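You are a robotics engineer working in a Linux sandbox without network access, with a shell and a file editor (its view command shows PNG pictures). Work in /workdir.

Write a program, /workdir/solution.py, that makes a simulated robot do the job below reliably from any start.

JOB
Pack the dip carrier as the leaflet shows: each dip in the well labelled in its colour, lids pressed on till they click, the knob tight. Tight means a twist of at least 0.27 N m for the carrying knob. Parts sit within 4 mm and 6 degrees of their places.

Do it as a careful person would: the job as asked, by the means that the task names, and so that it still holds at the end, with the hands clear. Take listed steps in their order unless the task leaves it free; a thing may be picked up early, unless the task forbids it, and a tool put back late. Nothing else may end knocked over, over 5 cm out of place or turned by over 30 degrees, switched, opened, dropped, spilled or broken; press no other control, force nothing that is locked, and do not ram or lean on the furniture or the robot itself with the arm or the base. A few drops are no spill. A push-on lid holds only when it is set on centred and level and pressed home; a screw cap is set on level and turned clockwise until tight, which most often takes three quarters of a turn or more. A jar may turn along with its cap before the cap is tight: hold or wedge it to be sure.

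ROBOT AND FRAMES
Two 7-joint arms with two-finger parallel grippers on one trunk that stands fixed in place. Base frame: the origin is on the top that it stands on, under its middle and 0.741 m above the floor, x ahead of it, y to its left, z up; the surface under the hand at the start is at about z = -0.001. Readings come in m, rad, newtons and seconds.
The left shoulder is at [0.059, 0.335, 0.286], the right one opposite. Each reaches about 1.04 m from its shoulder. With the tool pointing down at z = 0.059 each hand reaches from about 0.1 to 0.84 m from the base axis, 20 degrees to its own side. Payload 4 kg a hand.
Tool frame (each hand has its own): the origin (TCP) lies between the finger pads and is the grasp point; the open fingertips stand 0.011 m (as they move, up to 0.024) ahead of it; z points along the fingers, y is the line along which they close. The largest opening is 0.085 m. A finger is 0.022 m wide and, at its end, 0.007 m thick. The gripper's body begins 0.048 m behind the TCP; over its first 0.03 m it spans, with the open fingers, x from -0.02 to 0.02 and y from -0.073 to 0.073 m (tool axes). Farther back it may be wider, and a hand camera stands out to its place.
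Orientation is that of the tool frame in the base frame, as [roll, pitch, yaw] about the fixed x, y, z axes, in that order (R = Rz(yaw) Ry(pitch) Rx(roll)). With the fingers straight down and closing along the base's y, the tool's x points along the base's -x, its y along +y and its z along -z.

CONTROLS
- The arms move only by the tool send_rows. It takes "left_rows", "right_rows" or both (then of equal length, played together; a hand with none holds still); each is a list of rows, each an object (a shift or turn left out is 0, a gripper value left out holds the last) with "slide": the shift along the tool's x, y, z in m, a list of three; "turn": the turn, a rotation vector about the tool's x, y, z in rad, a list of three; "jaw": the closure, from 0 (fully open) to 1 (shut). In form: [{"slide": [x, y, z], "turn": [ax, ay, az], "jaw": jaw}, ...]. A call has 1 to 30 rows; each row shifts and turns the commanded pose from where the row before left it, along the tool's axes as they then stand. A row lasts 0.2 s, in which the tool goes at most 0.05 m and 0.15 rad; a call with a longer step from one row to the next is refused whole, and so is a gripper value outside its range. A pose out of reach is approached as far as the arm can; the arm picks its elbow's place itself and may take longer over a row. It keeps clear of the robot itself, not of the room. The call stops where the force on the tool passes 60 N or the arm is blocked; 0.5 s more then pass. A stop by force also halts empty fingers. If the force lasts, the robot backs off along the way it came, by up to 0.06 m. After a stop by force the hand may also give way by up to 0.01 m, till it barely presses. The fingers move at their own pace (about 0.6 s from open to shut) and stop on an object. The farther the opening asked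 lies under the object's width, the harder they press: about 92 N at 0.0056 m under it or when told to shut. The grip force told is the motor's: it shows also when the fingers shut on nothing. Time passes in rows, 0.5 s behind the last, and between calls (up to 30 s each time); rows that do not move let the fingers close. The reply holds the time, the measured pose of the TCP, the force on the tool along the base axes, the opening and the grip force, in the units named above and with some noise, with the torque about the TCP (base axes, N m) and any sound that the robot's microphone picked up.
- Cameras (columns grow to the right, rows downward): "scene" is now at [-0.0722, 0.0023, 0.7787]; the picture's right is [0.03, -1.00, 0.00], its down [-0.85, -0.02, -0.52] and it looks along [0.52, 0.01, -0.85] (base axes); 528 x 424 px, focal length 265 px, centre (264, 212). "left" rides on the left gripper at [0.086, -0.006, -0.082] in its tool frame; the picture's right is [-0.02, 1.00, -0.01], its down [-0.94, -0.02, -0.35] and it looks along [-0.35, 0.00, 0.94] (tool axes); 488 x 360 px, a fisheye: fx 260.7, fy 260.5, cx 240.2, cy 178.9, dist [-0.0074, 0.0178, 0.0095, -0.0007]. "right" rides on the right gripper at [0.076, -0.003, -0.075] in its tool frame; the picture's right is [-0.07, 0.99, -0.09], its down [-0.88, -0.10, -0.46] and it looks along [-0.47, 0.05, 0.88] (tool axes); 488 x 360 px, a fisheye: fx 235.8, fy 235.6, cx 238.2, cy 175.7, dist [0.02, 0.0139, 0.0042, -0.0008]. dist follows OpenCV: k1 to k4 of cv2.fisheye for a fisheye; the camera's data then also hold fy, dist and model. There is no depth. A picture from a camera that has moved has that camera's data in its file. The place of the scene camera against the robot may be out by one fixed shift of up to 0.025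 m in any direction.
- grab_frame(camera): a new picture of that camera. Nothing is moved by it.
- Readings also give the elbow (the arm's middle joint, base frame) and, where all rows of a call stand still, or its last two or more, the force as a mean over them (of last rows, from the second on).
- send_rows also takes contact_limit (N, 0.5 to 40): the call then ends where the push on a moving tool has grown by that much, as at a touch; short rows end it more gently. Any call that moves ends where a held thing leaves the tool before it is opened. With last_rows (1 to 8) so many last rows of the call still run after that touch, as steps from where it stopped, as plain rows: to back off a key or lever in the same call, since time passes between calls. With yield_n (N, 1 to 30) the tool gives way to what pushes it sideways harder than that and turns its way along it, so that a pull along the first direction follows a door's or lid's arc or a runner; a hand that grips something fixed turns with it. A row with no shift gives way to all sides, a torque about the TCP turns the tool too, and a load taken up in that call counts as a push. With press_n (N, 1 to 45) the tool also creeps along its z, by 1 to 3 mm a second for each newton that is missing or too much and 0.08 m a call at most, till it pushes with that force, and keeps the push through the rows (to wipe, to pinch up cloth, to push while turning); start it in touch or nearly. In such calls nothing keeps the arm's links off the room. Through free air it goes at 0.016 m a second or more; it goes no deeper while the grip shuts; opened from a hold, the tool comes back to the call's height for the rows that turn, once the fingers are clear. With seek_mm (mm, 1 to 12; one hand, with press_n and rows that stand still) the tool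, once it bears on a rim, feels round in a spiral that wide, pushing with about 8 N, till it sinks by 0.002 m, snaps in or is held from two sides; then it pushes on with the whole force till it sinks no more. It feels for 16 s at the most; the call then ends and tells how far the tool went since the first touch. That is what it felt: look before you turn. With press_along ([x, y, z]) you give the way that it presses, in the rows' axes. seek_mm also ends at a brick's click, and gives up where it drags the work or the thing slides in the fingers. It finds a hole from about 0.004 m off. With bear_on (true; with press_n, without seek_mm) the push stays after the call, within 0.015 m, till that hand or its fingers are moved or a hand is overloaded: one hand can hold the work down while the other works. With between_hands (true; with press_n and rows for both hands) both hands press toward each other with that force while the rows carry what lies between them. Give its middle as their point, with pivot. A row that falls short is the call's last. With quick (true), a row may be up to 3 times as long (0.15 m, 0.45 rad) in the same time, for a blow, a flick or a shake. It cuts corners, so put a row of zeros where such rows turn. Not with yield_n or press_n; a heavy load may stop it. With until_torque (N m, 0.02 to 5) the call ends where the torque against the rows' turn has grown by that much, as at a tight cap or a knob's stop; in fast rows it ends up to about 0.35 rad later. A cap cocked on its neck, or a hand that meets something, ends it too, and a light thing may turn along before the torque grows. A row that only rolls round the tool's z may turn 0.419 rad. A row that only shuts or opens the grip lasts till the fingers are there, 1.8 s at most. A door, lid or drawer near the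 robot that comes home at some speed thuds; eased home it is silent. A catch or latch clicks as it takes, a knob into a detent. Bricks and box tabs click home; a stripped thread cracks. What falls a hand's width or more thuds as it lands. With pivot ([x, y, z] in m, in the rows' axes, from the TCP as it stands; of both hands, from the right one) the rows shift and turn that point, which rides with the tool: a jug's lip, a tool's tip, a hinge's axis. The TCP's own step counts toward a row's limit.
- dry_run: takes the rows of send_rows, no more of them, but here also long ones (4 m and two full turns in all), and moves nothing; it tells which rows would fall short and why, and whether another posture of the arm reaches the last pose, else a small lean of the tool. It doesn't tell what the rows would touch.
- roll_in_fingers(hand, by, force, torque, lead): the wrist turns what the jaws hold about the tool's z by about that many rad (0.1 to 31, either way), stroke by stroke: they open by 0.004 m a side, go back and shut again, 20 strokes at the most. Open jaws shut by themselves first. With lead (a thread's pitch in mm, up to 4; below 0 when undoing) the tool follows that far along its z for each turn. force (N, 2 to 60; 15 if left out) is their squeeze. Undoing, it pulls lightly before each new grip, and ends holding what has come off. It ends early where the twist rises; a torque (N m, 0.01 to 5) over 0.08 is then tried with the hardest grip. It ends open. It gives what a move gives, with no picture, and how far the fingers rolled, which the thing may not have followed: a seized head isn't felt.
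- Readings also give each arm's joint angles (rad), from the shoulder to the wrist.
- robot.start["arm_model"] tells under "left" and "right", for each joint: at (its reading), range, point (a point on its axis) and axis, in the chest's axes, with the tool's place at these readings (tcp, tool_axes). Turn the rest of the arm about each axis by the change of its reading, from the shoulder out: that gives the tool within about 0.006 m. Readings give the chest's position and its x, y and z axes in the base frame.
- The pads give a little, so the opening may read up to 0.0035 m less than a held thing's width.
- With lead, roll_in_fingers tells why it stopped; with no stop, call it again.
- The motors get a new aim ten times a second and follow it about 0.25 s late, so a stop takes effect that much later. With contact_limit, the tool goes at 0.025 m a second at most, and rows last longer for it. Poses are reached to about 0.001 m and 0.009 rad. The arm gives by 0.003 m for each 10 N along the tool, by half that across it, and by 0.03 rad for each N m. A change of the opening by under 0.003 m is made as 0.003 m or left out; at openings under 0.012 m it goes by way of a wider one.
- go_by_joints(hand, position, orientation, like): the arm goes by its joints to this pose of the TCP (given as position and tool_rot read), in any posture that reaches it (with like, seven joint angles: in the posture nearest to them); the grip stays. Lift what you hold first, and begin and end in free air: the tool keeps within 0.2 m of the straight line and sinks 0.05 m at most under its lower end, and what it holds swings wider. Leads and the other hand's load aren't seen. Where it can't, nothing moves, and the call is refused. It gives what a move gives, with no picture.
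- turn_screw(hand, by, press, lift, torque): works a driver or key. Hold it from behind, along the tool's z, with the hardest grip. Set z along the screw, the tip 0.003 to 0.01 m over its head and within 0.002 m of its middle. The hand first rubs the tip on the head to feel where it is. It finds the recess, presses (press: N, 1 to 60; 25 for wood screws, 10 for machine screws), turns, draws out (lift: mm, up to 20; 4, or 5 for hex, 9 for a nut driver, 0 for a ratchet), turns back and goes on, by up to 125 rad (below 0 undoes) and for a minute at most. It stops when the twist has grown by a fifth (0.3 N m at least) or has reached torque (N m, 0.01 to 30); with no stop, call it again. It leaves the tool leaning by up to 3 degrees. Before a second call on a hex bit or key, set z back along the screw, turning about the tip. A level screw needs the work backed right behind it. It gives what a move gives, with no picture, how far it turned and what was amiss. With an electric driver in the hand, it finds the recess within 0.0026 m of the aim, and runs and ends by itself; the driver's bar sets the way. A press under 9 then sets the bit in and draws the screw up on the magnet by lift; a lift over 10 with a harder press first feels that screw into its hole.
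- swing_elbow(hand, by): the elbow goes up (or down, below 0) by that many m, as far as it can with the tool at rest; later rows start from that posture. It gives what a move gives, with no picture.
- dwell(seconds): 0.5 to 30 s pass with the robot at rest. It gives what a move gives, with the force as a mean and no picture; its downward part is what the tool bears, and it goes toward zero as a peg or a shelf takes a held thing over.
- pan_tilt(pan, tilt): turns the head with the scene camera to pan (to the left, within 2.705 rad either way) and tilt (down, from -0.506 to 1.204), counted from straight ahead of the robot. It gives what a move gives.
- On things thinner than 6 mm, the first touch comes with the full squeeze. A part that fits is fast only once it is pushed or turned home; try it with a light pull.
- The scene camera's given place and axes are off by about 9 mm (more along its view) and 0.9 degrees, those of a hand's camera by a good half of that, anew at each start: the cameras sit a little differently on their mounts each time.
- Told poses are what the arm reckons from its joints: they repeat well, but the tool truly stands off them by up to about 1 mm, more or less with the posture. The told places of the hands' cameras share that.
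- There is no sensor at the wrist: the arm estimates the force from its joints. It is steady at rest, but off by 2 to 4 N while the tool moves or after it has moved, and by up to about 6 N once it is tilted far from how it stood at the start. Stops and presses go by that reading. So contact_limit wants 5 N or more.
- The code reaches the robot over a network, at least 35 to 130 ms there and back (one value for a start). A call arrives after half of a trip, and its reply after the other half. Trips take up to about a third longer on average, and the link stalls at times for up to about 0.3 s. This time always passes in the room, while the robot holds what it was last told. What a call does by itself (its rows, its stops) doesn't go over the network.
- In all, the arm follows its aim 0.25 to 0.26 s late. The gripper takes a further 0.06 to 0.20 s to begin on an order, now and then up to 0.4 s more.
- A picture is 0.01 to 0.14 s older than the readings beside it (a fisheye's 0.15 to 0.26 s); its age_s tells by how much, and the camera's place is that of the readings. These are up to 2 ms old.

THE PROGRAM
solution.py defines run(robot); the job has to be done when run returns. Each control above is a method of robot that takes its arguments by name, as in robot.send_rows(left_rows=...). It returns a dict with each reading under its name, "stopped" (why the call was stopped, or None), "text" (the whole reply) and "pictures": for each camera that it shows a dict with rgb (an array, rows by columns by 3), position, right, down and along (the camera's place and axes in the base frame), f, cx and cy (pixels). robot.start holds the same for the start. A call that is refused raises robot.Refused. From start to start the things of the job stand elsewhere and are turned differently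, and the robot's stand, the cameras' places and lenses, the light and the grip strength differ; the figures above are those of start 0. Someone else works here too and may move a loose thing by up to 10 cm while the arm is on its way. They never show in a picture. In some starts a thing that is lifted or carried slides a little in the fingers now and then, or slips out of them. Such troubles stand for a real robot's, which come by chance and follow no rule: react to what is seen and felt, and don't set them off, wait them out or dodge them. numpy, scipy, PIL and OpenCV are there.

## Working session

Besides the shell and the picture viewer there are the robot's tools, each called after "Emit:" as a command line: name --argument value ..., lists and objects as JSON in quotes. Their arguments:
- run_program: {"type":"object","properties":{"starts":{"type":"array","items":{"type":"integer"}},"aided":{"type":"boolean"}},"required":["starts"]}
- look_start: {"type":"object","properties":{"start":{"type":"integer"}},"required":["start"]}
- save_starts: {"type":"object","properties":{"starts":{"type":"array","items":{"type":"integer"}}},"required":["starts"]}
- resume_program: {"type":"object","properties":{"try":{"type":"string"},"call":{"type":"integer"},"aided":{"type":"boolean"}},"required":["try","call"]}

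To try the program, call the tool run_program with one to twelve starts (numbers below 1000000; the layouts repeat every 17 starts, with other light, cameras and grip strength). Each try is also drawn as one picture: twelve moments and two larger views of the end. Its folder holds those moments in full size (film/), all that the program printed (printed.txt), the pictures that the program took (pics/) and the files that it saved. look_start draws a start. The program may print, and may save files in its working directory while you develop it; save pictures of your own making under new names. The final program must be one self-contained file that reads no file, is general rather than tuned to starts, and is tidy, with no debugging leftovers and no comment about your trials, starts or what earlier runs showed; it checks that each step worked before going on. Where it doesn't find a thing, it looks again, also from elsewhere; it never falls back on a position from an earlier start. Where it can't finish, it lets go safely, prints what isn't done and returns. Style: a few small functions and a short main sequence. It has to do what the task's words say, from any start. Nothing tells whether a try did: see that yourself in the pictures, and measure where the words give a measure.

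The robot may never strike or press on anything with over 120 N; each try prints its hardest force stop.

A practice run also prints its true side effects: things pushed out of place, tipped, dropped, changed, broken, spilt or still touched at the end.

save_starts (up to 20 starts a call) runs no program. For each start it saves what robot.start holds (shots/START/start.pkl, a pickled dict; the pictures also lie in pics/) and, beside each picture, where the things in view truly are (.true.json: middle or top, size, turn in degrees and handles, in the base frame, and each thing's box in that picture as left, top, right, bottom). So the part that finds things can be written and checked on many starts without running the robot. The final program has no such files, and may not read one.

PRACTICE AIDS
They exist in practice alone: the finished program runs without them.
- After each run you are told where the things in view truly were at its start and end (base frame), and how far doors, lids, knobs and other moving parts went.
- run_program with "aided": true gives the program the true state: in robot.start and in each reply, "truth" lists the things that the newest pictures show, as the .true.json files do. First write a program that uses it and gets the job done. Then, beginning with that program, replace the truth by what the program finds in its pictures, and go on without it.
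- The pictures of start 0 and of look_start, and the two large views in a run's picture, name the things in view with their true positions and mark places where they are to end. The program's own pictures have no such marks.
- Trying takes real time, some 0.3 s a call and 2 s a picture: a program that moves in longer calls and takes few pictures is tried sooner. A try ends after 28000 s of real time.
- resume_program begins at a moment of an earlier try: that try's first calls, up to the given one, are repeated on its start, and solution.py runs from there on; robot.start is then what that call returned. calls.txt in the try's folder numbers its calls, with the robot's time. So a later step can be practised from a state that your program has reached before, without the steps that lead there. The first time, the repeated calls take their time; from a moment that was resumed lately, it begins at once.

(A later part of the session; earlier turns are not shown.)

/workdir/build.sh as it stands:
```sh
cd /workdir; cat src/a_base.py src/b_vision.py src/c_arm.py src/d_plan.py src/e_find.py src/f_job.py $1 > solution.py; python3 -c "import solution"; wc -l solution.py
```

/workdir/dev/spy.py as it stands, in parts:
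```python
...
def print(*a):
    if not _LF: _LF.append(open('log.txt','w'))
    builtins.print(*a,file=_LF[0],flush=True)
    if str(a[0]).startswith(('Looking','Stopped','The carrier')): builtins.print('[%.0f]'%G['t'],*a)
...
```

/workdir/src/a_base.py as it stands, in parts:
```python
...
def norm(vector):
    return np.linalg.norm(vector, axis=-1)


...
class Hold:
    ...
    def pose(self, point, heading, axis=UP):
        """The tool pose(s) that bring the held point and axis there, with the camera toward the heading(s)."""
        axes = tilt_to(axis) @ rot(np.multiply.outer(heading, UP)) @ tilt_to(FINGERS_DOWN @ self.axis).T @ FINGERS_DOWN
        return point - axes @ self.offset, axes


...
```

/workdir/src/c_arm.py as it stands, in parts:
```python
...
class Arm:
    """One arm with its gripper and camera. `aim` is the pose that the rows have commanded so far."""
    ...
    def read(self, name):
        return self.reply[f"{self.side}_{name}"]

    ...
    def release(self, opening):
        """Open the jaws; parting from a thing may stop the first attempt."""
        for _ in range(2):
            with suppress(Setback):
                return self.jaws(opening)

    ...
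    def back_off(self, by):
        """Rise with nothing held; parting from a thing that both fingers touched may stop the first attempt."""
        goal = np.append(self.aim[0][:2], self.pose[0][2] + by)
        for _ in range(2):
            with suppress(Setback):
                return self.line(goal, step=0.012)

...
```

```bash
cd /workdir && cat src/f_job.py; cat dev/spy.py; cat dev/off2.py; cat dev/ed.py
```

```text
# ---------------------------------------------------------------- handling parts

FINGER_GAP = 0.012  # how much wider than a part the fingers pass it
GRIP_LEANS = np.linspace(-0.7, 0.7, 15)


def plan_grasp(bench, part, arms):
    """The grasp that is best both where a part lies and at its seat."""
    def cost(stance):
        across = stance.arm is not bench.nearest(part.top)
        return stance.cost + 8 * across + bench.stance(stance.arm, stance.hold, bench.seat(part), UP, opening).cost

    opening = part.width + FINGER_GAP
    stances = [bench.stance(arm, Hold.grasping(part, lean), part.top, part.axis, opening) for arm in arms for lean in GRIP_LEANS]
    best = min(stances, key=cost)
    return replace(best, cost=cost(best))


def reach_round(bench, part, stance, views=()):
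    """Bring the open fingers down round a part, after a last look at it."""
    arm = stance.arm
    bench.travel(arm, stance.pose(part.top + 0.045 * UP, part.axis), FULL_OPENING, 0.12)
    remeasure(part, [*views, arm.picture()])
    arm.line(*stance.pose(part.top + 0.032 * UP, part.axis), opening=part.width + FINGER_GAP, settle=True)
    if arm.feel_down(0.032, 7, 0.005) < 0.028:
        raise Setback(f"the fingers met something beside the {part.kind.name}")


def grip(arm, part):
    """Close a little farther each time till the fingers just press: the dips' cups crack under a firm grip."""
    for further in np.arange(5) * 0.0004:
        arm.jaws(part.width - part.kind.squeeze - further)
        if arm.steady("gripper_force") > (1.2 if part.kind is POT else 8):
            hold = Hold.found(part, *arm.pose)
            return replace(hold, offset=hold.offset * (1, 0, 1))
        arm.jaws(part.width + 0.004)
    raise Setback(f"the fingers closed on no {part.kind.name}")


def let_go(arm, part):
    arm.release(part.width + FINGER_GAP - 0.002)
    arm.back_off(0.055)


def take_aim(bench, part, arm, hold):
    """Carry a part to just short of its seat, and measure both. Returns the stance and the seat."""
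    for _ in range(3):
        stance = bench.stance(arm, hold, bench.seat(part), UP, part.width + FINGER_GAP)
        position, axes = stance.pose(bench.carrier.point(part.well, STUD_TOP + part.kind.height + 0.012))
        bench.travel(arm, (position - 0.045 * level(stance.heading), axes), height=position[2])
        view = arm.picture()
        carrier = fit_carrier(view, bench.carrier, bench.vacant(POT))
        if carrier:
            bench.note_carrier(carrier)
            return replace(stance, hold=seen_hold(view, part, hold)), seen_seat(bench, view, part)
        find_carrier(bench, arm, opening=None)
    raise Setback("the carrier cannot be made out")


def seen_hold(view, part, hold):
    """How a part sits in the fingers now; it may have slid down or swung a little."""
    position, axes = view.arm.pose
    held = replace(part, top=position + axes @ hold.offset, axis=axes @ hold.axis)
    found = fit_part([view], held, (0.0004, 0.0004, 0.002, 0.02, 0.08), axes, 20)
    if found.support < 0.5 and not view.arm.holds_something():
        raise Slip(f"the {part.kind.name} is no longer in the fingers")
    return Hold.found(found, position, axes) if found.support > 0.3 else hold


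def seen_seat(bench, view, part):
    """Where a part's top has to go; a lid follows its dip, which has some play in the well."""
    seat = bench.seat(part)
    if part.kind is LID:
        pot = Part(POT, part.scale, bench.carrier.point(part.well, POT.seat))
        pot = fit_part([view], pot, (0.003, 0.003, 1e-4, 0.003, 0.003))
        if pot.support < 0.3:
            raise Setback("the dip for this lid cannot be made out")
        seat[:2] = pot.top[:2]
    return seat


def set_on(bench, part, arm, hold):
    """Lower a held part till it is felt to be down on its seat, trying a little to each side if it catches."""
    entry, beyond = part.kind.entry * part.scale, 0.002 if part.kind is POT else 0.005
    for aside in [np.zeros(3), *(0.002 * level(np.radians([0, 180, 90, 270])))]:
        stance, seat = take_aim(bench, part, arm, hold)
        position, axes = stance.pose(seat + entry * UP + rot(stance.heading * UP) @ aside)
        arm.line(np.append(position[:2], arm.aim[0][2]), axes)
        arm.line(position, step=0.015, settle=True)
        if arm.feel_down(entry + beyond) > entry - 0.0035 or "snap" in arm.heard:
            part.top, part.axis, part.ledge = seat, UP, ()
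            return
        arm.rise(0.03, step=0.01)
        hold = stance.hold
    raise Setback(f"the {part.kind.name} does not go down on its seat")


def put_back(bench, part, stance):
    """Set a held part down where it came from."""
    bench.travel(stance.arm, stance.pose(part.top + 0.02 * UP, part.axis))
    stance.arm.feel_down(0.021)
    let_go(stance.arm, part)


def is_seated(bench, part):
    error = part.top - bench.seat(part)
    return norm(error[:2]) < 0.004 and -0.012 < error[2] < 0.0035 and norm(part.axis[:2]) < 0.13


def move_to_seat(bench, part, stance, views):
    arm = stance.arm
    reach_round(bench, part, stance, views)
    hold = grip(arm, part)
    try:
        arm.rise(0.03, step=0.01)
        set_on(bench, part, arm, hold)
    except Setback:
        if arm.holds_something():
            put_back(bench, part, stance)
        raise
    let_go(arm, part)


def confirm_seated(bench, arm, part):
    arm.jaws(FULL_OPENING)
    found = fit_part([arm.picture()], part, (0.001, 0.001, 0.002, 0.1, 0.1))
    if found.support < 0.3 or not is_seated(bench, found):
        raise Setback(f"the {part.kind.name} is not seen on its seat")


def press_home(bench, arm, lid):
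    """Push on the middle of a lid with the fingertips, harder and harder, till it clicks."""
    if "snap" in arm.heard:
        return
    opening, twist = 0.02, arm.polar(*arm.aim)[3]
    holds = [Hold.leaning([0, 0, fingertip(opening)], lean) for lean in (0, 0.1, -0.1, 0.2, -0.2)]
    stance = min((bench.stance(arm, hold, lid.top, UP, opening, twist) for hold in holds), key=lambda each: each.cost)
    bench.travel(arm, stance.pose(lid.top + 0.045 * UP), opening, 0.09)
    arm.rise(-0.036, settle=True)
    unloaded = np.array(arm.read("force"))
    if arm.feel_down(0.016) > 0.015 and "snap" not in arm.heard:
        raise Setback("no lid is felt on the dip")
    for _ in range(14):
        push = arm.read("force") - unloaded
        if "snap" in arm.heard or push[2] > 48:
            break
        with suppress(Setback):
            arm.line(arm.aim[0] + [*(0.0001 * push[:2]), -0.004 if push[2] < 38 else -0.002], step=0.002)
    arm.back_off(0.05)
    if "snap" not in arm.heard:
        raise Setback("a lid did not click")


def plan_bracing(bench, arm):
    """The best point between two wells for a hand to bear on, leaning out of the other hand's way; and its stance."""
    def option(outward):
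        def penalty(positions, axes):
            crowding = np.maximum(0.5 - norm(positions - WRIST_TO_TCP * axes[..., 2] - bench.other(arm).shoulder), 0)
            askew = abs(wrap(bearing(axes[..., 0]) - bearing(outward)))
            return 30 * crowding + 5 * askew + IMPOSSIBLE * (askew > 0.5)

        point = bench.carrier.centre + 0.106 * bench.carrier.scale * outward
        return point, bench.stance(arm, Hold.leaning([0.011, 0, fingertip(0)], -0.62), point + 0.002 * UP, UP, 0, None, penalty)

    return min((option(bench.carrier.outward(well + 0.5)) for well in WELLS), key=lambda each: each[1].cost)


def brace_carrier(bench, arm):
    """Hold the carrier down with one hand's fingertips, so that it cannot turn along with the knob."""
    point, stance = plan_bracing(bench, arm)
    bench.travel(arm, stance.pose(point + 0.06 * UP), 0.0, 0.17)
    if abs(arm.feel_down(0.07, 7, 0.005) - 0.06) > 0.006:
        raise Setback("the carrier's rim is not felt where it was")
    down = (-UP @ arm.aim[1]).tolist()
    arm.send([{}] * 8, press_n=25, press_along=down, bear_on=True)
    arm.parked = True


def wring(arm, knob, squeeze):
    """Grip the knob and turn in small steps till it resists well. Returns the twist that goes when the jaws open."""
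    start, slack = arm.aim, arm.read("ft_torque")[2]
    with suppress(Slip):
        arm.jaws(knob.width - squeeze)
        for _ in range(6):
            arm.roll(0.08)
            if arm.read("ft_torque")[2] - slack > TIGHT_TORQUE + 0.1:
                break
    loaded = arm.read("ft_torque")[2]
    arm.release(knob.width + FINGER_GAP)
    twist = loaded - arm.read("ft_torque")[2]
    arm.line(*start)
    return twist


def is_tight(arm, knob):
    """Whether the knob stands the full twist in two grips. These get harder, in case it is the pads that give."""
    twists = [0.0]
    for squeeze in (0.0035, 0.0045, 0.006, 0.01):
        twists = sorted([*twists, wring(arm, knob, squeeze)])
        if twists[-2] > TIGHT_TORQUE or twists[-1] < 0.2:
            break
    return twists[-2] > TIGHT_TORQUE


def turn_down(arm, knob, braced):
    """Turn the knob stroke by stroke till it is tight. That is tried with the jaws square to the braced point,
    where the two hands leave the carrier no way to swing out."""
    position, axes = arm.aim
    square = (bearing(axes[:, 0]) - bearing(braced - position) - 0.15) % np.pi

    def rolled():
        return (turn_between(axes, arm.aim[1])[2] + 0.5) % (2 * np.pi) - 0.5

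    def roll_to(angle):
        arm.roll(angle - rolled())
        arm.line(position, axes @ rot(angle * UP))

    for _ in range(22):
        resisted = False
        with suppress(Slip):
            arm.jaws(knob.width - KNOB.squeeze)
            resisted = arm.roll(4.0, until_torque=0.3)
        arm.release(knob.width + FINGER_GAP)
        position = position - THREAD_LEAD * rolled() * UP
        if resisted:
            roll_to(square)
            if is_tight(arm, knob):
                return
        roll_to(0.0)
    raise Setback("the knob does not get tight")


def screw_tight(bench, _, knob):
    """Turn the knob tight with one hand while the other holds the carrier, and see that it is down on the disc."""
    stances = [bench.stance(arm, Hold.grasping(knob, 0), knob.top, twist=2.25) for arm in bench.arms]
    stance = min(stances, key=lambda each: each.cost + plan_bracing(bench, bench.other(each.arm))[1].cost)
    arm, helper = stance.arm, bench.other(stance.arm)
    views = inspect(bench, arm, knob)
    try:
        brace_carrier(bench, helper)
        reach_round(bench, knob, stance, views)
        turn_down(arm, knob, helper.aim[0])
    finally:
        for each in (arm, helper):
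            each.back_off(0.06)
            bench.park(each)
    knob.top = expected = bench.carrier.point(None, DISC.seat + KNOB.height)
    inspect(bench, arm, knob)
    if knob.top[2] > expected[2] + 0.003:
        raise Setback("the knob is not down on the keeper disc")


# ---------------------------------------------------------------- the job

def pack_next(bench, kind):
    """Bring the handiest loose part of a kind to its place and make it fast."""
    if not bench.stock(kind):
        raise Setback(f"no loose {kind.name} is to be seen")
    for part in bench.stock(kind):
        part.well = choose_well(bench, part)
    part = min(bench.stock(kind), key=lambda each: (not is_seated(bench, each), plan_grasp(bench, each, bench.arms).cost))
    arm = plan_grasp(bench, part, bench.arms).arm
    views = inspect(bench, arm, part)
    part.well, arm.heard = choose_well(bench, part), ""
    if not is_seated(bench, part):
        move_to_seat(bench, part, plan_grasp(bench, part, [arm]), views)
    {LID: press_home, KNOB: screw_tight}.get(kind, confirm_seated)(bench, arm, part)
    bench.loose.remove(part)
    bench.packed.append(part)


def recover(bench, kind):
    """After a setback: draw the hand back and see how things stand now."""
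    arm = min(bench.arms, key=lambda each: each.parked)
    place = arm.aim[0] * (1, 1, 0)
    arm.back_off(0.05)
    find_carrier(bench, arm)
    for other in KINDS:
        if other is kind or len(bench.stock(other)) > len(bench.vacant(other)):
            search(bench, other, [place])


def pack_all(bench, kind):
    setbacks, shaken = 0, False
    while bench.vacant(kind):
        try:
            if shaken:
                recover(bench, kind)
            pack_next(bench, kind)
            shaken = False
        except Setback as setback:
            setbacks, shaken = setbacks + 1, True
            if setbacks > 7:
                raise
            print(f"Looking again, since {setback}.")


def run(robot):
    bench = Bench(robot)
    try:
        find_layout(bench)
        for arm in bench.arms:
            calibrate_camera(bench, arm)
        for kind in (LID, POT):
            search(bench, kind)
        for kind in KINDS:
            pack_all(bench, kind)
        print("The carrier is packed and its knob is tight.")
    except (Setback, robot.Refused) as trouble:
        missing = [f"{len(bench.vacant(kind))} x {kind.name}" for kind in KINDS if bench.vacant(kind)]
        print(f"Stopped, since {trouble}. Not done: {', '.join(missing)}.")
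    for arm in bench.arms:
        if not arm.parked:
            arm.back_off(0.08)


# ======== dev logging wrapper
import pickle, sys, traceback, time
np.set_printoptions(precision=4, suppress=True, linewidth=200)
import builtins
_LF=[]
def print(*a):
    if not _LF: _LF.append(open('log.txt','w'))
    builtins.print(*a,file=_LF[0],flush=True)
    if str(a[0]).startswith(('Looking','Stopped','The carrier')): builtins.print('[%.0f]'%G['t'],*a)
LOG=[]; G={'truth':None,'t':0,'n':0}
def _stack():
    f=sys._getframe(2); n=[]
    while f:
        if f.f_code.co_name not in('<listcomp>','picture','look','w','run','_init','pack_all','pack_next','<module>'): n.append(f.f_code.co_name)
        if f.f_code.co_name=='run': break
        f=f.f_back
    return n
_vi=View.__init__
def _init(s,pic,arm):
    _vi(s,pic,arm); d=dict(pic); d.update(tag='<'.join(_stack()[:2]),hand=arm.side,p=arm.pose[0],R=arm.pose[1],width=arm.read('grip_width'),q=arm.read('joint angles'),truth=G['truth'],mount=arm.mount.copy(),carrier=G['B'].carrier and vars(G['B'].carrier).copy(),call=G['n'])
    s.i=len(LOG); LOG.append(d); s.d=d
View.__init__=_init
_bi=Bench.__init__
def _b(s,r): _bi(s,r); G['B']=s
Bench.__init__=_b
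class Spy:
    def __init__(s,r): s.r=r; s.start=r.start; s.Refused=r.Refused
    def __getattr__(s,n):
        def f(**k):
            o=getattr(s.r,n)(**k); G['n']+=1
            if n=='grab_frame': G['truth']=o.get('truth')
            else:
                G['t']=o['time_s']; B=G.get('B'); G['gbj']=G.get('gbj',0)+(n=='go_by_joints')
                if B and B.back is not None:
                    for h in('left','right'):
                        e=o[h+'_elbow']-B.middle; G['el']=np.maximum(G.get('el',0),[abs(e@np.cross(UP,B.back)),e@B.back,abs(o[h+'_joint angles'][2])])
                ex=[l[:170] for l in o['text'].split('\n') if not l.startswith(('time_s','left_','right_','chest','head','left joints','right joints')) and 'asked' not in l]
                if ex and ex!=['heard: snap']: print('   [%.0f s call %d]'%(o['time_s'],G['n']),ex,_stack()[:6])
            return o
        return f
def _terr(part):
    T=[t for t in G['truth'] or [] if t['name'].endswith({'dip':' dip','lid':'dip lid','keeper disc':'disc','knob':'knob'}[part.kind.name])]
    if not T: return ''
    c=part.top-part.axis*part.kind.height*part.scale/2; t=min(T,key=lambda t:norm(c-t['centre']))
    return '%s err %s tilt %d'%(t['name'][:7],((c-t['centre'])*1e3).round(1),t['tilt'])
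def _tilt(a): return round(float(np.degrees(np.arccos(min(a[2],1)))),1)
def _wrap(name,after):
    fn=globals()[name]
    def w(*a,**k):
        r=fn(*a,**k); after(r,*a,**k); return r
    globals()[name]=w
_wrap('calibrate',lambda r,views,c:print('cal',views[0].arm.side,r,views[0].arm.mount))
_wrap('find_carrier',lambda r,b,*a,**k:print('carrier',b.carrier))
_wrap('survey',lambda r,b,m,kinds:print('survey v%d'%len(LOG),m[:2],[(p.kind.name[:3],tuple((p.top*1e3).astype(int).tolist()),round(float(p.support),2),_tilt(p.axis)) for p in b.loose if p.kind in kinds]))
_wrap('reach_round',lambda r,b,p,st,*a:print('[%.0f c%d v%d]'%(G['t'],G['n'],len(LOG)-1),p.kind.name,'well',p.well,st.arm.side,p.top,'tilt',_tilt(p.axis),'lean %.1f cost %.1f ledge %d'%(np.arcsin(st.hold.axis[0]),st.cost,len(p.ledge)),_terr(p)))
_wrap('grip',lambda r,arm,p:print('     grip %.1f mm %.1f N'%((p.width-arm.read('grip_width'))*1e3,arm.read('gripper_force'))))
def _sh(r,view,part,hold):
    p,A=view.arm.pose; view.d['hold']=(hold.offset,hold.axis)
    print('     inhand',((r.offset-hold.offset)*1e3).round(1),'deg',np.degrees(np.cross(hold.axis,r.axis)).round(1),'before:',_terr(replace(part,top=p+A@hold.offset,axis=A@hold.axis))[8:],'after:',_terr(replace(part,top=p+A@r.offset,axis=A@r.axis))[8:])
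_wrap('seen_hold',_sh)
_fd=Arm.feel_down
def _f(s,by,*a):
    r=_fd(s,by,*a); G['short']=by-r; return r
Arm.feel_down=_f
_wrap('set_on',lambda r,b,p,*a:G.update(seat=G['short']*1e3-(2 if p.kind is POT else 5)))
def _is(r,b,p):
    if norm(p.top-b.seat(p))<0.03: print('     seated',r,'contact %.1f'%G.get('seat',99),((p.top-b.seat(p))*1e3).round(1),_tilt(p.axis),_terr(p))
_wrap('is_seated',_is)
_bo=Arm.back_off
def _o(s,by): G['F']=s.read('force'); return _bo(s,by)
Arm.back_off=_o
_wrap('press_home',lambda r,*a:print('     pressed',G['F']))
_fo=Arm.follow
def _w(s,*a,**k):
    r=_fo(s,*a,**k)
    if 'until_torque' in k: G['F']=(s.read('force'),s.read('ft_torque')[2])
    return r
Arm.follow=_w
def _wr(r,arm,*a):
    T=arm.robot.grab_frame(camera=arm.side).get('truth') or []; g=lambda n:[t for t in T if t['name'].endswith(n)]
    print('     wring %.2f'%r,G.pop('w',[]),*[('rel',(c['yaw']-k['yaw'])%360,'carrier',c['yaw'],c['centre'][:2]) for c in g('carrier') for k in g('knob')])
_wrap('wring',_wr)
_wrap('brace_carrier',lambda r,b,arm:print('[%.0f c%d] braced'%(G['t'],G['n']),arm.side,arm.read('force'),'short %.1f'%(G['short']*1e3)))
_ro=Arm.roll
def _s(s,*a,**k):
    r=_ro(s,*a,**k)
    if sys._getframe(1).f_code.co_name=='wring': G.setdefault('w',[]).append(s.read('ft_torque')[2])
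    return r
Arm.roll=_s
_run=run
def run(robot):
    try: _run(Spy(robot))
    finally: pickle.dump(LOG,open('views.pkl','wb')); print('cpu %.0f'%time.process_time(),'elbow aside/back/j3',G.get('el'),'resets',G.get('gbj'))
"""offline harness for spy runs"""
import pickle,sys,time,os,types,glob
exec(''.join(open(f).read() for f in sorted(glob.glob('/workdir/src/*.py'))))
np.set_printoptions(precision=4, suppress=True, linewidth=220)
NAME={POT:' dip',LID:'dip lid',DISC:'disc',KNOB:'knob'}
class FakeArm:
    def __init__(s,d): s.side=d['hand']; s.mount=d['mount']; s.pose=(d['p'],d['R']); s.w=d['width']
    def read(s,n): return s.w
class Run:
    def __init__(s,name): s.name=name; s.D=pickle.load(open(glob.glob(f'/workdir/runs/{name}')[0]+'/views.pkl','rb'))
    def v(s,i): d=s.D[i]; v=View(d,FakeArm(d)); v.d=d; v.i=i; v.carrier=d['carrier'] and Carrier(**d['carrier']); return v
    def groups(s,tag,n):
        I=[i for i,d in enumerate(s.D) if d['tag'].startswith(tag)]
        return [[s.v(i) for i in I[k:k+n]] for k in range(0,len(I)-n+1,n)]
def truths(V,kind):
    T=[]
    for v in V[::-1]:
        for t in v.d['truth'] or []:
            if t['name'].endswith(NAME[kind]) and all(norm(np.subtract(t['centre'],u['centre']))>0.01 for u in T): T.append(t)
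    return T
def err(p,V):
    c=p.top-p.axis*p.kind.height*p.scale/2; T=truths(V,p.kind)
    return min((c-t['centre'] for t in T),key=norm) if T else np.ones(3)
def mont(ims,cols,out='/workdir/pics/m.png'):
    ims=list(ims)
    while len(ims)%cols: ims.append(ims[0]*0)
    cv2.imwrite(out,np.clip(np.vstack([np.hstack(ims[i:i+cols]) for i in range(0,len(ims),cols)])[...,::-1],0,255).astype(np.uint8))
def crop(v,pt,half=60,sc=3,px=(),text=''):
    c=v.project(np.array(pt,float)); M=np.array([[sc,0,(half-c[0])*sc],[0,sc,(half-c[1])*sc]],float); n=int(2*half*sc)
    im=cv2.warpAffine(v.d['rgb'],M,(n,n),flags=cv2.INTER_CUBIC)
    for P,col in zip(px,[(255,0,255),(0,255,255),(255,255,0)]):
        for u in ((P-c+half)*sc).round().astype(int):
            if 0<=u.min() and u.max()<n-1: im[u[1]:u[1]+2,u[0]:u[0]+2]=col
    cv2.putText(im,text,(3,12),0,0.4,(255,255,0),1)
    return im
def sub(f,a,b):
    f='/workdir/'+f; s=open(f).read(); assert s.count(a)==1,(f,a,s.count(a)); open(f,'w').write(s.replace(a,b))
def between(f,a,b,new):
    f='/workdir/'+f; s=open(f).read(); i=s.index(a); j=s.index(b,i+1) if b else len(s); open(f,'w').write(s[:i]+new+s[j:])
```

```bash
cd /workdir && cat dev/x_see.py; sed -n 255,275p runs/028_start25/calls.txt | cut -c1-260; ls runs | tail -20; grep -n "" runs/028_start25/log.txt | sed -n 28,50p | cut -c1-240
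```

```text
def run(robot):
    arm=Arm(robot,'right')
    def tru(n):
        r=robot.grab_frame(camera='right'); T=r['truth']
        print(n,arm.read('position'),arm.read('force'),arm.read('grip_width'),arm.heard,[(t['name'][:5],t['centre'],t['tilt']) for t in T if norm(np.subtract(t['centre'],arm.pose[0])[:2])<0.04])
    print(arm.read('tool_rot')); tru('above'); unloaded = np.array(arm.read("force")); d=arm.feel_down(0.016); tru('down %.4f'%d)
    for _ in range(12):
        push = arm.read("force") - unloaded
        if "snap" in arm.heard or push[2] > 48: break
        with suppress(Setback): arm.line(arm.aim[0] + [*(0.0001 * push[:2]), -0.004 if push[2] < 38 else -0.002], step=0.002)
        tru('p')
255 400.6 s grab_frame
256 401.4 s send_rows
257 402.2 s send_rows
258 402.9 s send_rows
259 403.9 s send_rows
260 405.5 s send_rows
261 407.4 s send_rows
262 408.6 s send_rows
263 410.1 s send_rows
264 411.8 s send_rows
265 413.2 s send_rows
266 414.8 s send_rows
267 415.9 s send_rows
268 417.1 s send_rows
269 418.3 s send_rows
270 419.4 s send_rows
271 421.1 s send_rows
272 422.2 s send_rows
273 423.4 s send_rows
274 424.6 s send_rows
275 425.7 s send_rows
024_start21
025_start21
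026_start22
026_start30
026_start32
026_start43
027_start43
028_start17
028_start18
028_start20
028_start23
028_start24
028_start25
028_start27
028_start28
028_start31
028_start33
029_start23
030_start25
031_start25
28:     seated True contact -0.2 [ 0.2 -1.   0.4] 1.4 barbecu err [-0.4  1.1  1.1] tilt 0
29:[392 c248 v56] lid well 5 right [ 0.5572 -0.3049  0.0202] tilt 0.0 lean 0.0 cost 0.3 ledge 0 dip lid err [-0.8 -0.9  1.4] tilt 0
30:     grip -0.8 mm 20.2 N
31:     inhand [-0.  -0.  -0.1] deg [-0.2 -0.3 -0. ] before: err [ 0.2 -0.8  1. ] tilt 0 after: err [ 0.1 -0.8  1.1] tilt 0
32:Looking again, since a lid did not click.
33:carrier Carrier(centre=array([0.4129, 0.0433, 0.0178]), yaw=np.float64(0.3571130477622925), scale=np.float64(0.9802055993695032))
34:survey v63 [ 0.4625 -0.0025] [('lid', (410, -290, 19), 0.51, 1.3), ('lid', (338, -324, 19), 0.34, 1.9), ('lid', (317, -193, 20), 0.33, 1.1), ('kno', (515, -134, 47), 0.65, 1.4), ('lid', (453, -148, 19), 0.48, 3.1), ('lid', (518, -211, 18
35:survey v67 [ 0.4453 -0.2245] [('kno', (515, -134, 47), 0.68, 1.3), ('lid', (519, -211, 20), 0.56, 2.6), ('lid', (453, -149, 19), 0.53, 1.6), ('lid', (410, -290, 20), 0.49, 1.5), ('lid', (317, -192, 19), 0.34, 1.6), ('lid', (338, -324, 19
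36:survey v71 [0.4129 0.0433] [('lid', (519, -211, 20), 0.56, 2.6), ('lid', (410, -290, 20), 0.49, 1.5), ('lid', (317, -192, 19), 0.34, 1.6), ('lid', (338, -324, 19), 0.34, 0.6), ('kno', (515, -134, 44), 0.61, 9.0), ('lid', (453, -149, 18),
37:survey v75 [ 0.2961 -0.2401] [('lid', (519, -211, 20), 0.56, 2.6), ('kno', (515, -134, 44), 0.61, 9.0), ('lid', (409, -290, 20), 0.55, 1.6), ('lid', (453, -148, 19), 0.53, 0.4), ('lid', (317, -193, 20), 0.46, 1.0), ('lid', (338, -324, 19
38:survey v79 [ 0.4599 -0.3637] [('kno', (515, -134, 44), 0.61, 9.0), ('lid', (317, -193, 20), 0.46, 1.0), ('lid', (518, -211, 19), 0.52, 1.7), ('lid', (410, -290, 19), 0.52, 0.9), ('lid', (453, -148, 18), 0.38, 0.2), ('lid', (338, -324, 20
39:[536 c343 v81] lid well 4 right [ 0.4535 -0.1491  0.0203] tilt 0.0 lean 0.0 cost 0.4 ledge 0 dip lid err [-0.5 -1.1  1.5] tilt 0
40:     grip -0.4 mm 20.0 N
41:     inhand [-0.2  0.1 -1. ] deg [-0.1  1.9 -0. ] before: err [-0.5 -0.6  1.7] tilt 0 after: err [-0.6 -0.8  2.8] tilt 0
42:     pressed [-7.1, -3.5, 34.2]
43:[577 c375 v85] lid well 5 right [ 0.5193 -0.2107  0.0205] tilt 0.0 lean 0.0 cost 0.3 ledge 0 dip lid err [-0.7 -0.7  1.7] tilt 0
44:     grip -0.4 mm 18.5 N
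45:     inhand [-0.2  0.1 -0.7] deg [0.5 2.  0. ] before: err [-0.1 -0.4  1.7] tilt 0 after: err [-0.1 -0.5  2.4] tilt 0
46:     inhand [ 0.1 -0.1  1.1] deg [ 1.1  2.8 -0. ] before: err [-0.3 -0.4  2.8] tilt 1 after: err [-0.2 -0.1  1.7] tilt 1
47:     inhand [-0.   0.1 -0.4] deg [-1.1 -5.4 -0.1] before: err [-0.3 -0.1  1.3] tilt 4 after: err [-0.6 -0.5  1.7] tilt 4
48:     inhand [-0.1  0.1 -0.6] deg [-0.3  3.   0. ] before: err [-0.3 -0.7  1.3] tilt 2 after: err [-0.2 -0.6  1.9] tilt 2
49:     inhand [ 0.   0.  -0.1] deg [-0.3 -0.6  0. ] before: err [-0.2 -0.4  1.8] tilt 1 after: err [-0.1 -0.4  1.9] tilt 1
50:Looking again, since the lid does not go down on its seat.
```

```bash
cd /workdir && cat > dev/x_look.py <<'E'
def run(robot):
    arm=Arm(robot,'right')
    print(robot.start['text'])
    for k in range(3):
        r=robot.grab_frame(camera='right'); T=r['truth']
        print(arm.read('position'),arm.read('force'),arm.read('grip_width'),arm.heard,[(t['name'][:5],t['centre'],t['tilt']) for t in T if norm(np.subtract(t['centre'],arm.pose[0])[:2])<0.06])
        robot.dwell(seconds=2)
E
sh build.sh dev/x_look.py
```

```text
1237 solution.py
```

Emit:
resume_program --try "028_start25" --call 264 --aided true

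```text
start 25: the program ran to its end; ended at 420 s after 6 calls; force stops 0; side effects: none; picture: runs/032_start25/film.png
truly, at the start (base frame, m): dip carrier middle [0.413, 0.044, 0.036], turned -70.0 degrees; barbecue dip middle [0.29, 0.313, 0.027], turned 103.0 degrees; garlic dip middle [0.358, 0.413, 0.027], turned -107.0 degrees; chili dip middle [0.39, 0.301, 0.027], turned -112.0 degrees; mustard dip middle [0.451, 0.402, 0.027], turned -60.0 degrees; herb dip middle [0.38, 0.23, 0.027], turned 38.0 degrees; curry dip middle [0.301, 0.227, 0.027], turned 8.0 degrees; keeper disc middle [0.484, 0.291, 0.017], turned 11.0 degrees; dip lid middle [0.52, -0.21, 0.014], turned -161.0 degrees; dip lid middle [0.558, -0.304, 0.014], turned 1.0 degrees; dip lid middle [0.339, -0.324, 0.014], turned 50.0 degrees; dip lid middle [0.454, -0.148, 0.014], turned -101.0 degrees; dip lid middle [0.411, -0.29, 0.014], turned 148.0 degrees; dip lid middle [0.318, -0.193, 0.014], turned 30.0 degrees; carrying knob middle [0.516, -0.133, 0.029], turned 34.0 degrees; dip pot board middle [0.409, 0.316, 0.004], turned -85.0 degrees
truly, at the end (base frame, m): dip carrier middle [0.413, 0.044, 0.036], turned -70.0 degrees; barbecue dip middle [0.348, 0.019, 0.022], turned 13.0 degrees; garlic dip middle [0.402, -0.023, 0.022], turned 133.0 degrees; chili dip middle [0.465, 0.0, 0.022], turned 177.0 degrees; mustard dip middle [0.479, 0.068, 0.022], turned -82.0 degrees; herb dip middle [0.424, 0.112, 0.022], turned 8.0 degrees; curry dip middle [0.361, 0.088, 0.022], turned 0.0 degrees; keeper disc middle [0.484, 0.291, 0.017], turned 11.0 degrees; dip lid middle [0.52, -0.21, 0.014], turned -161.0 degrees; dip lid middle [0.441, 0.019, 0.035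], turned 56.0 degrees; dip lid middle [0.339, -0.324, 0.014], turned 50.0 degrees; dip lid middle [0.454, -0.148, 0.014], turned -101.0 degrees; dip lid middle [0.411, -0.29, 0.014], turned 148.0 degrees; dip lid middle [0.318, -0.193, 0.014], turned 30.0 degrees; carrying knob middle [0.516, -0.133, 0.029], turned 34.0 degrees; dip leaflet middle [0.674, 0.066, 0.132], turned -85.0 degrees
time_s: 411.8
left_position: [0.0255, 0.5616, 0.3992]
left_tool_rot: [-3.142, 0.002, 1.714]
left_force: [0.6, 0.2, 0.8]
left_mean force: [0.59, 0.32, 0.75]
left_ft_torque: [-0.15, 0.05, 0.05]
left_grip_width: 0.0853
left_gripper_force: 0.0
left_joint angles: [-0.974, -0.253, 0.538, 1.745, 0.127, 1.616, -0.211]
left_elbow: [-0.003, 0.2492, 0.6942]
right_position: [0.4673, -0.0011, 0.1145]
right_tool_rot: [3.142, -0.004, 0.916]
right_force: [-2.0, -0.3, -0.2]
right_mean force: [-1.96, -0.45, -0.5]
right_ft_torque: [0.03, -0.29, -0.19]
right_grip_width: 0.0197
right_gripper_force: 0.0
right_joint angles: [0.374, 0.764, -0.527, 1.496, 0.428, 0.995, -0.096]
right_elbow: [0.331, -0.231, 0.5919]
right joints allow a turn about the tool's z of: [4.014, -3.665]
chest position: [0.0, -0.0, 0.2858]
chest axes: [[1.0, 0.0, 0.0], [0.0, 1.0, 0.0], [0.0, 0.0, 1.0]]
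head pan, tilt: [0.017, 0.915]
[0.4673, -0.0011, 0.1145] [-2.0, -0.3, -0.2] 0.0197  [('chili', [0.465, 0.0, 0.022], 0), ('dip l', [0.441, 0.019, 0.035], 29)]
[0.4673, -0.0011, 0.1145] [-2.0, -0.3, -0.2] 0.0197  [('chili', [0.465, 0.0, 0.022], 0), ('dip l', [0.441, 0.019, 0.035], 29)]
[0.4673, -0.0011, 0.1145] [-2.0, -0.3, -0.2] 0.0197  [('chili', [0.465, 0.0, 0.022], 0), ('dip l', [0.441, 0.019, 0.035], 29)]
```

Emit:
resume_program --try "028_start25" --call 263 --aided true

```text
start 25: the program ran to its end; ended at 418 s after 6 calls; force stops 0; side effects: dips lid1 is still touched; picture: runs/033_start25/film.png
truly, at the start (base frame, m): dip carrier middle [0.413, 0.044, 0.036], turned -70.0 degrees; barbecue dip middle [0.29, 0.313, 0.027], turned 103.0 degrees; garlic dip middle [0.358, 0.413, 0.027], turned -107.0 degrees; chili dip middle [0.39, 0.301, 0.027], turned -112.0 degrees; mustard dip middle [0.451, 0.402, 0.027], turned -60.0 degrees; herb dip middle [0.38, 0.23, 0.027], turned 38.0 degrees; curry dip middle [0.301, 0.227, 0.027], turned 8.0 degrees; keeper disc middle [0.484, 0.291, 0.017], turned 11.0 degrees; dip lid middle [0.52, -0.21, 0.014], turned -161.0 degrees; dip lid middle [0.558, -0.304, 0.014], turned 1.0 degrees; dip lid middle [0.339, -0.324, 0.014], turned 50.0 degrees; dip lid middle [0.454, -0.148, 0.014], turned -101.0 degrees; dip lid middle [0.411, -0.29, 0.014], turned 148.0 degrees; dip lid middle [0.318, -0.193, 0.014], turned 30.0 degrees; carrying knob middle [0.516, -0.133, 0.029], turned 34.0 degrees; dip pot board middle [0.409, 0.316, 0.004], turned -85.0 degrees
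truly, at the end (base frame, m): dip carrier middle [0.413, 0.044, 0.036], turned -70.0 degrees; barbecue dip middle [0.348, 0.019, 0.022], turned 13.0 degrees; garlic dip middle [0.402, -0.023, 0.022], turned 133.0 degrees; chili dip middle [0.465, 0.0, 0.022], turned 177.0 degrees; mustard dip middle [0.479, 0.068, 0.022], turned -82.0 degrees; herb dip middle [0.424, 0.112, 0.022], turned 8.0 degrees; curry dip middle [0.361, 0.088, 0.022], turned 0.0 degrees; keeper disc middle [0.484, 0.291, 0.017], turned 11.0 degrees; dip lid middle [0.52, -0.21, 0.014], turned -161.0 degrees; dip lid middle [0.471, -0.004, 0.093], turned 54.0 degrees; dip lid middle [0.339, -0.324, 0.014], turned 50.0 degrees; dip lid middle [0.454, -0.148, 0.014], turned -101.0 degrees; dip lid middle [0.411, -0.29, 0.014], turned 148.0 degrees; dip lid middle [0.318, -0.193, 0.014], turned 30.0 degrees; carrying knob middle [0.516, -0.133, 0.029], turned 34.0 degrees; dip leaflet middle [0.674, 0.066, 0.132], turned -85.0 degrees
time_s: 410.1
left_position: [0.0255, 0.5616, 0.3992]
left_tool_rot: [-3.142, 0.002, 1.714]
left_force: [0.7, 0.3, 0.7]
left_ft_torque: [-0.15, 0.06, 0.05]
left_grip_width: 0.0853
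left_gripper_force: 0.0
left_joint angles: [-0.974, -0.253, 0.538, 1.745, 0.127, 1.616, -0.211]
left_elbow: [-0.0028, 0.2492, 0.694]
right_position: [0.4675, -0.0008, 0.1135]
right_tool_rot: [-3.138, -0.009, 0.918]
right_force: [-0.8, 0.3, -0.9]
right_ft_torque: [0.01, -0.1, -0.18]
right_grip_width: 0.0639
right_gripper_force: 0.0
right_joint angles: [0.368, 0.764, -0.529, 1.501, 0.426, 0.986, -0.094]
right_elbow: [0.3318, -0.2321, 0.5919]
right joints allow a turn about the tool's z of: [4.014, -3.665]
chest position: [0.0, -0.0, 0.2858]
chest axes: [[1.0, 0.0, 0.0], [0.0, 1.0, 0.0], [0.0, 0.0, 1.0]]
head pan, tilt: [0.017, 0.915]
[0.4675, -0.0008, 0.1135] [-0.8, 0.3, -0.9] 0.0639  [('chili', [0.465, 0.0, 0.022], 0), ('dip l', [0.471, -0.004, 0.095], 4)]
[0.4675, -0.0008, 0.1135] [-0.8, 0.3, -0.9] 0.0639  [('chili', [0.465, 0.0, 0.022], 0), ('dip l', [0.471, -0.004, 0.094], 5)]
[0.4675, -0.0008, 0.1135] [-0.8, 0.3, -0.9] 0.0639  [('chili', [0.465, 0.0, 0.022], 0), ('dip l', [0.471, -0.004, 0.094], 5)]
```

```bash
cd /workdir && ls runs/033_start25/pics | head; python3 -c "
import cv2,glob
f=sorted(glob.glob('runs/033_start25/pics/*right.png'))
im=cv2.imread(f[-1]); cv2.imwrite('pics/m.png',cv2.resize(im,None,fx=2,fy=2,interpolation=cv2.INTER_CUBIC))"
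```

```text
306_right.json
306_right.png
308_right.json
308_right.png
310_right.json
310_right.png
```

View /workdir/pics/m.png

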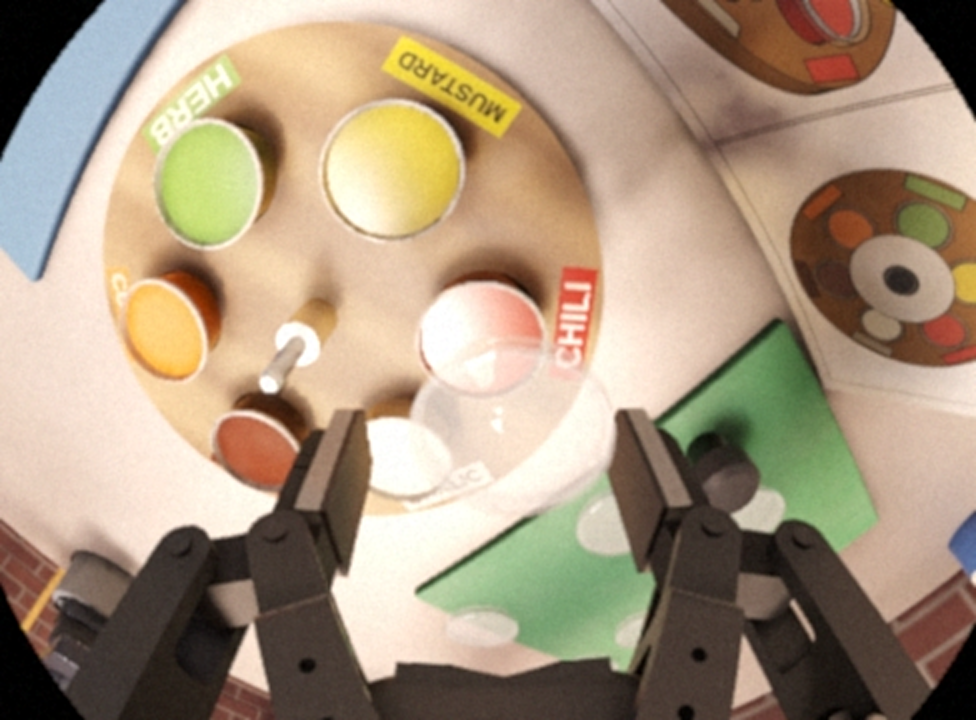

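```bash
cd /workdir && cat > dev/x_look.py <<'E'
def run(robot):
    arm=Arm(robot,'right')
    def tru(n):
        r=robot.grab_frame(camera='right'); T=r['truth']
        print(n,arm.read('position'),arm.read('force'),arm.read('grip_width'),arm.read('gripper_force'),arm.heard,[(t['name'][:5],t['centre'],t['tilt']) for t in T if norm(np.subtract(t['centre'],arm.pose[0])[:2])<0.04])
    tru('start')
    for w in (0.056,0.060,0.0639,0.070,0.076):
        arm.release(w); tru('open')
    for k in range(4):
        arm.back_off(0.01); tru('up')
E
sh build.sh dev/x_look.py
```

```text
1240 solution.py
```

Emit:
resume_program --try "028_start25" --call 261 --aided true

```text
start 25: the program ran to its end; ended at 417 s after 19 calls; force stops 0; side effects: none; picture: runs/034_start25/film.png
truly, at the start (base frame, m): dip carrier middle [0.413, 0.044, 0.036], turned -70.0 degrees; barbecue dip middle [0.29, 0.313, 0.027], turned 103.0 degrees; garlic dip middle [0.358, 0.413, 0.027], turned -107.0 degrees; chili dip middle [0.39, 0.301, 0.027], turned -112.0 degrees; mustard dip middle [0.451, 0.402, 0.027], turned -60.0 degrees; herb dip middle [0.38, 0.23, 0.027], turned 38.0 degrees; curry dip middle [0.301, 0.227, 0.027], turned 8.0 degrees; keeper disc middle [0.484, 0.291, 0.017], turned 11.0 degrees; dip lid middle [0.52, -0.21, 0.014], turned -161.0 degrees; dip lid middle [0.558, -0.304, 0.014], turned 1.0 degrees; dip lid middle [0.339, -0.324, 0.014], turned 50.0 degrees; dip lid middle [0.454, -0.148, 0.014], turned -101.0 degrees; dip lid middle [0.411, -0.29, 0.014], turned 148.0 degrees; dip lid middle [0.318, -0.193, 0.014], turned 30.0 degrees; carrying knob middle [0.516, -0.133, 0.029], turned 34.0 degrees; dip pot board middle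 [0.409, 0.316, 0.004], turned -85.0 degrees
truly, at the end (base frame, m): dip carrier middle [0.413, 0.044, 0.036], turned -70.0 degrees; barbecue dip middle [0.348, 0.019, 0.022], turned 13.0 degrees; garlic dip middle [0.402, -0.023, 0.022], turned 133.0 degrees; chili dip middle [0.466, 0.0, 0.022], turned -179.0 degrees; mustard dip middle [0.479, 0.068, 0.022], turned -82.0 degrees; herb dip middle [0.424, 0.112, 0.022], turned 8.0 degrees; curry dip middle [0.361, 0.088, 0.022], turned 0.0 degrees; keeper disc middle [0.484, 0.291, 0.017], turned 11.0 degrees; dip lid middle [0.52, -0.21, 0.014], turned -161.0 degrees; dip lid middle [0.466, 0.0, 0.039], turned 55.0 degrees; dip lid middle [0.339, -0.324, 0.014], turned 50.0 degrees; dip lid middle [0.454, -0.148, 0.014], turned -101.0 degrees; dip lid middle [0.411, -0.29, 0.014], turned 148.0 degrees; dip lid middle [0.318, -0.193, 0.014], turned 30.0 degrees; carrying knob middle [0.516, -0.133, 0.029], turned 34.0 degrees; dip leaflet middle [0.674, 0.066, 0.132], turned -85.0 degrees
start [0.4679, 0.0001, 0.0586] [-2.8, 0.1, 1.6] 0.0541 20.2  [('chili', [0.467, 0.0, 0.022], 0), ('dip l', [0.467, 0.0, 0.04], 0)]
open [0.4677, 0.0, 0.0586] [-2.1, -0.3, 0.2] 0.0558 0.1  [('chili', [0.467, -0.001, 0.023], 2), ('dip l', [0.468, -0.001, 0.04], 1)]
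open [0.4677, 0.0002, 0.0586] [-2.6, 0.9, -0.3] 0.0595 0.1  [('chili', [0.468, -0.001, 0.024], 6), ('dip l', [0.47, -0.002, 0.042], 3)]
open [0.468, -0.0003, 0.0585] [-1.7, 0.2, -0.8] 0.0636 0.0  [('chili', [0.466, 0.0, 0.022], 0), ('dip l', [0.466, 0.0, 0.039], 0)]
open [0.468, -0.0002, 0.0585] [-1.6, 0.1, -0.8] 0.0707 0.1  [('chili', [0.466, 0.0, 0.022], 0), ('dip l', [0.466, 0.0, 0.039], 0)]
open [0.468, -0.0002, 0.0585] [-1.7, 0.2, -0.8] 0.0768 0.1  [('chili', [0.466, 0.0, 0.022], 0), ('dip l', [0.466, 0.0, 0.039], 0)]
up [0.4681, -0.0006, 0.068] [-1.0, -0.4, 0.9] 0.0768 0.0  [('chili', [0.466, 0.0, 0.022], 0), ('dip l', [0.466, 0.0, 0.039], 0)]
up [0.4677, -0.0008, 0.0771] [-2.2, -1.8, -1.2] 0.0768 0.0  [('chili', [0.466, 0.0, 0.022], 0), ('dip l', [0.466, 0.0, 0.039], 0)]
up [0.4682, -0.0, 0.0869] [-1.3, -0.4, -1.1] 0.0768 0.0  [('chili', [0.466, 0.0, 0.022], 0), ('dip l', [0.466, 0.0, 0.039], 0)]
up [0.4675, -0.0006, 0.0963] [-0.6, 0.8, -1.8] 0.0768 0.2  [('chili', [0.466, 0.0, 0.022], 0), ('dip l', [0.466, 0.0, 0.039], 0)]
```

```bash
cd /workdir && for d in runs/019_* runs/026_* runs/028_*; do echo "== $d"; cat $d/log.txt $d/printed.txt 2>/dev/null | grep -E "Looking|Stopped|left the tool|thud" | awk '!s[$0]++' | grep -v "back_off\|wring\|turn_down\|^\[[0-9]*\] Look" | cut -c1-200 | head -8; done
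```

```text
== runs/019_start19
== runs/019_start21
Looking again, since the lid is not where it was.
== runs/019_start29
Looking again, since parts have been moved.
== runs/019_start30
Looking again, since the fingers closed on no lid.
Looking again, since the lid is not seen on its seat.
Looking again, since parts have been moved.
Stopped, since parts have been moved. Not done: 3 x lid, 1 x keeper disc, 1 x knob.
== runs/026_start22
Looking again, since the fingers closed on no lid.
   [709 s call 476] ['stopped in row 1 (right hand): the held thing left the tool; the commanded pose is now the measured one'] ['<genexpr>', 'send', 'follow', '_w', 'sweep', 'travel']
Looking again, since stopped in row 1 (right hand): the held thing left the tool; the commanded pose is now the measured one.
   [793 s call 541] ['stopped in row 2 (right hand): the held thing left the tool; the commanded pose is now the measured one'] ['<genexpr>', 'send', 'follow', '_w', 'line', 'set_on']
Looking again, since stopped in row 2 (right hand): the held thing left the tool; the commanded pose is now the measured one.
Looking again, since the lid does not go down on its seat.
   [1116 s call 775] ['stopped in row 8 (left hand): the held thing left the tool; the commanded pose is now the measured one'] ['<genexpr>', 'send', 'follow', '_w', 'sweep', 'travel']
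Looking again, since stopped in row 8 (left hand): the held thing left the tool; the commanded pose is now the measured one.
== runs/026_start30
Looking again, since parts have been moved.
== runs/026_start32
Looking again, since the lid is not seen on its seat.
Looking again, since the lid does not go down on its seat.
   [712 s call 484] ['stopped in row 1 (right hand): the held thing left the tool; the commanded pose is now the measured one'] ['<genexpr>', 'send', 'steady', '_s', 'holds_something', 'move_to_seat']
Looking again, since the dip for this lid cannot be made out.
Stopped, since the dip for this lid cannot be made out. Not done: 5 x lid, 1 x keeper disc, 1 x knob.
[1531] Stopped, since the dip for this lid cannot be made out. Not done: 5 x lid, 1 x keeper disc, 1 x knob.
== runs/026_start43
== runs/028_start17
Looking again, since the dip is not where it was.
Looking again, since the dip is not seen on its seat.
Looking again, since no loose dip is to be seen.
Stopped, since no loose dip is to be seen. Not done: 1 x dip, 6 x lid, 1 x keeper disc, 1 x knob.
[1007] Stopped, since no loose dip is to be seen. Not done: 1 x dip, 6 x lid, 1 x keeper disc, 1 x knob.
== runs/028_start18
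== runs/028_start20
== runs/028_start23
Looking again, since parts have been moved.
== runs/028_start24
Looking again, since the dip is not where it was.
Looking again, since the knob is not where it was.
== runs/028_start25
Looking again, since a lid did not click.
Looking again, since the lid does not go down on its seat.
   [1393 s call 979] ['stopped in row 9 (right hand): the held thing left the tool; the commanded pose is now the measured one'] ['<genexpr>', 'send', 'follow', '_w', 'sweep', 'travel']
Looking again, since stopped in row 9 (right hand): the held thing left the tool; the commanded pose is now the measured one.
Stopped, since the lid does not go down on its seat. Not done: 4 x lid, 1 x keeper disc, 1 x knob.
[1522] Stopped, since the lid does not go down on its seat. Not done: 4 x lid, 1 x keeper disc, 1 x knob.
== runs/028_start27
== runs/028_start28
== runs/028_start31
Looking again, since parts have been moved.
== runs/028_start33
Looking again, since the fingers closed on no dip.
   [636 s call 425] ['heard: thud', 'stopped in row 7 (right hand): the held thing left the tool; the commanded pose is now the measured one'] ['<genexpr>', 'send', 'follow', '_w', 'sweep', 'travel']
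Looking again, since stopped in row 7 (right hand): the held thing left the tool; the commanded pose is now the measured one.
Looking again, since the lid is not where it was.
```

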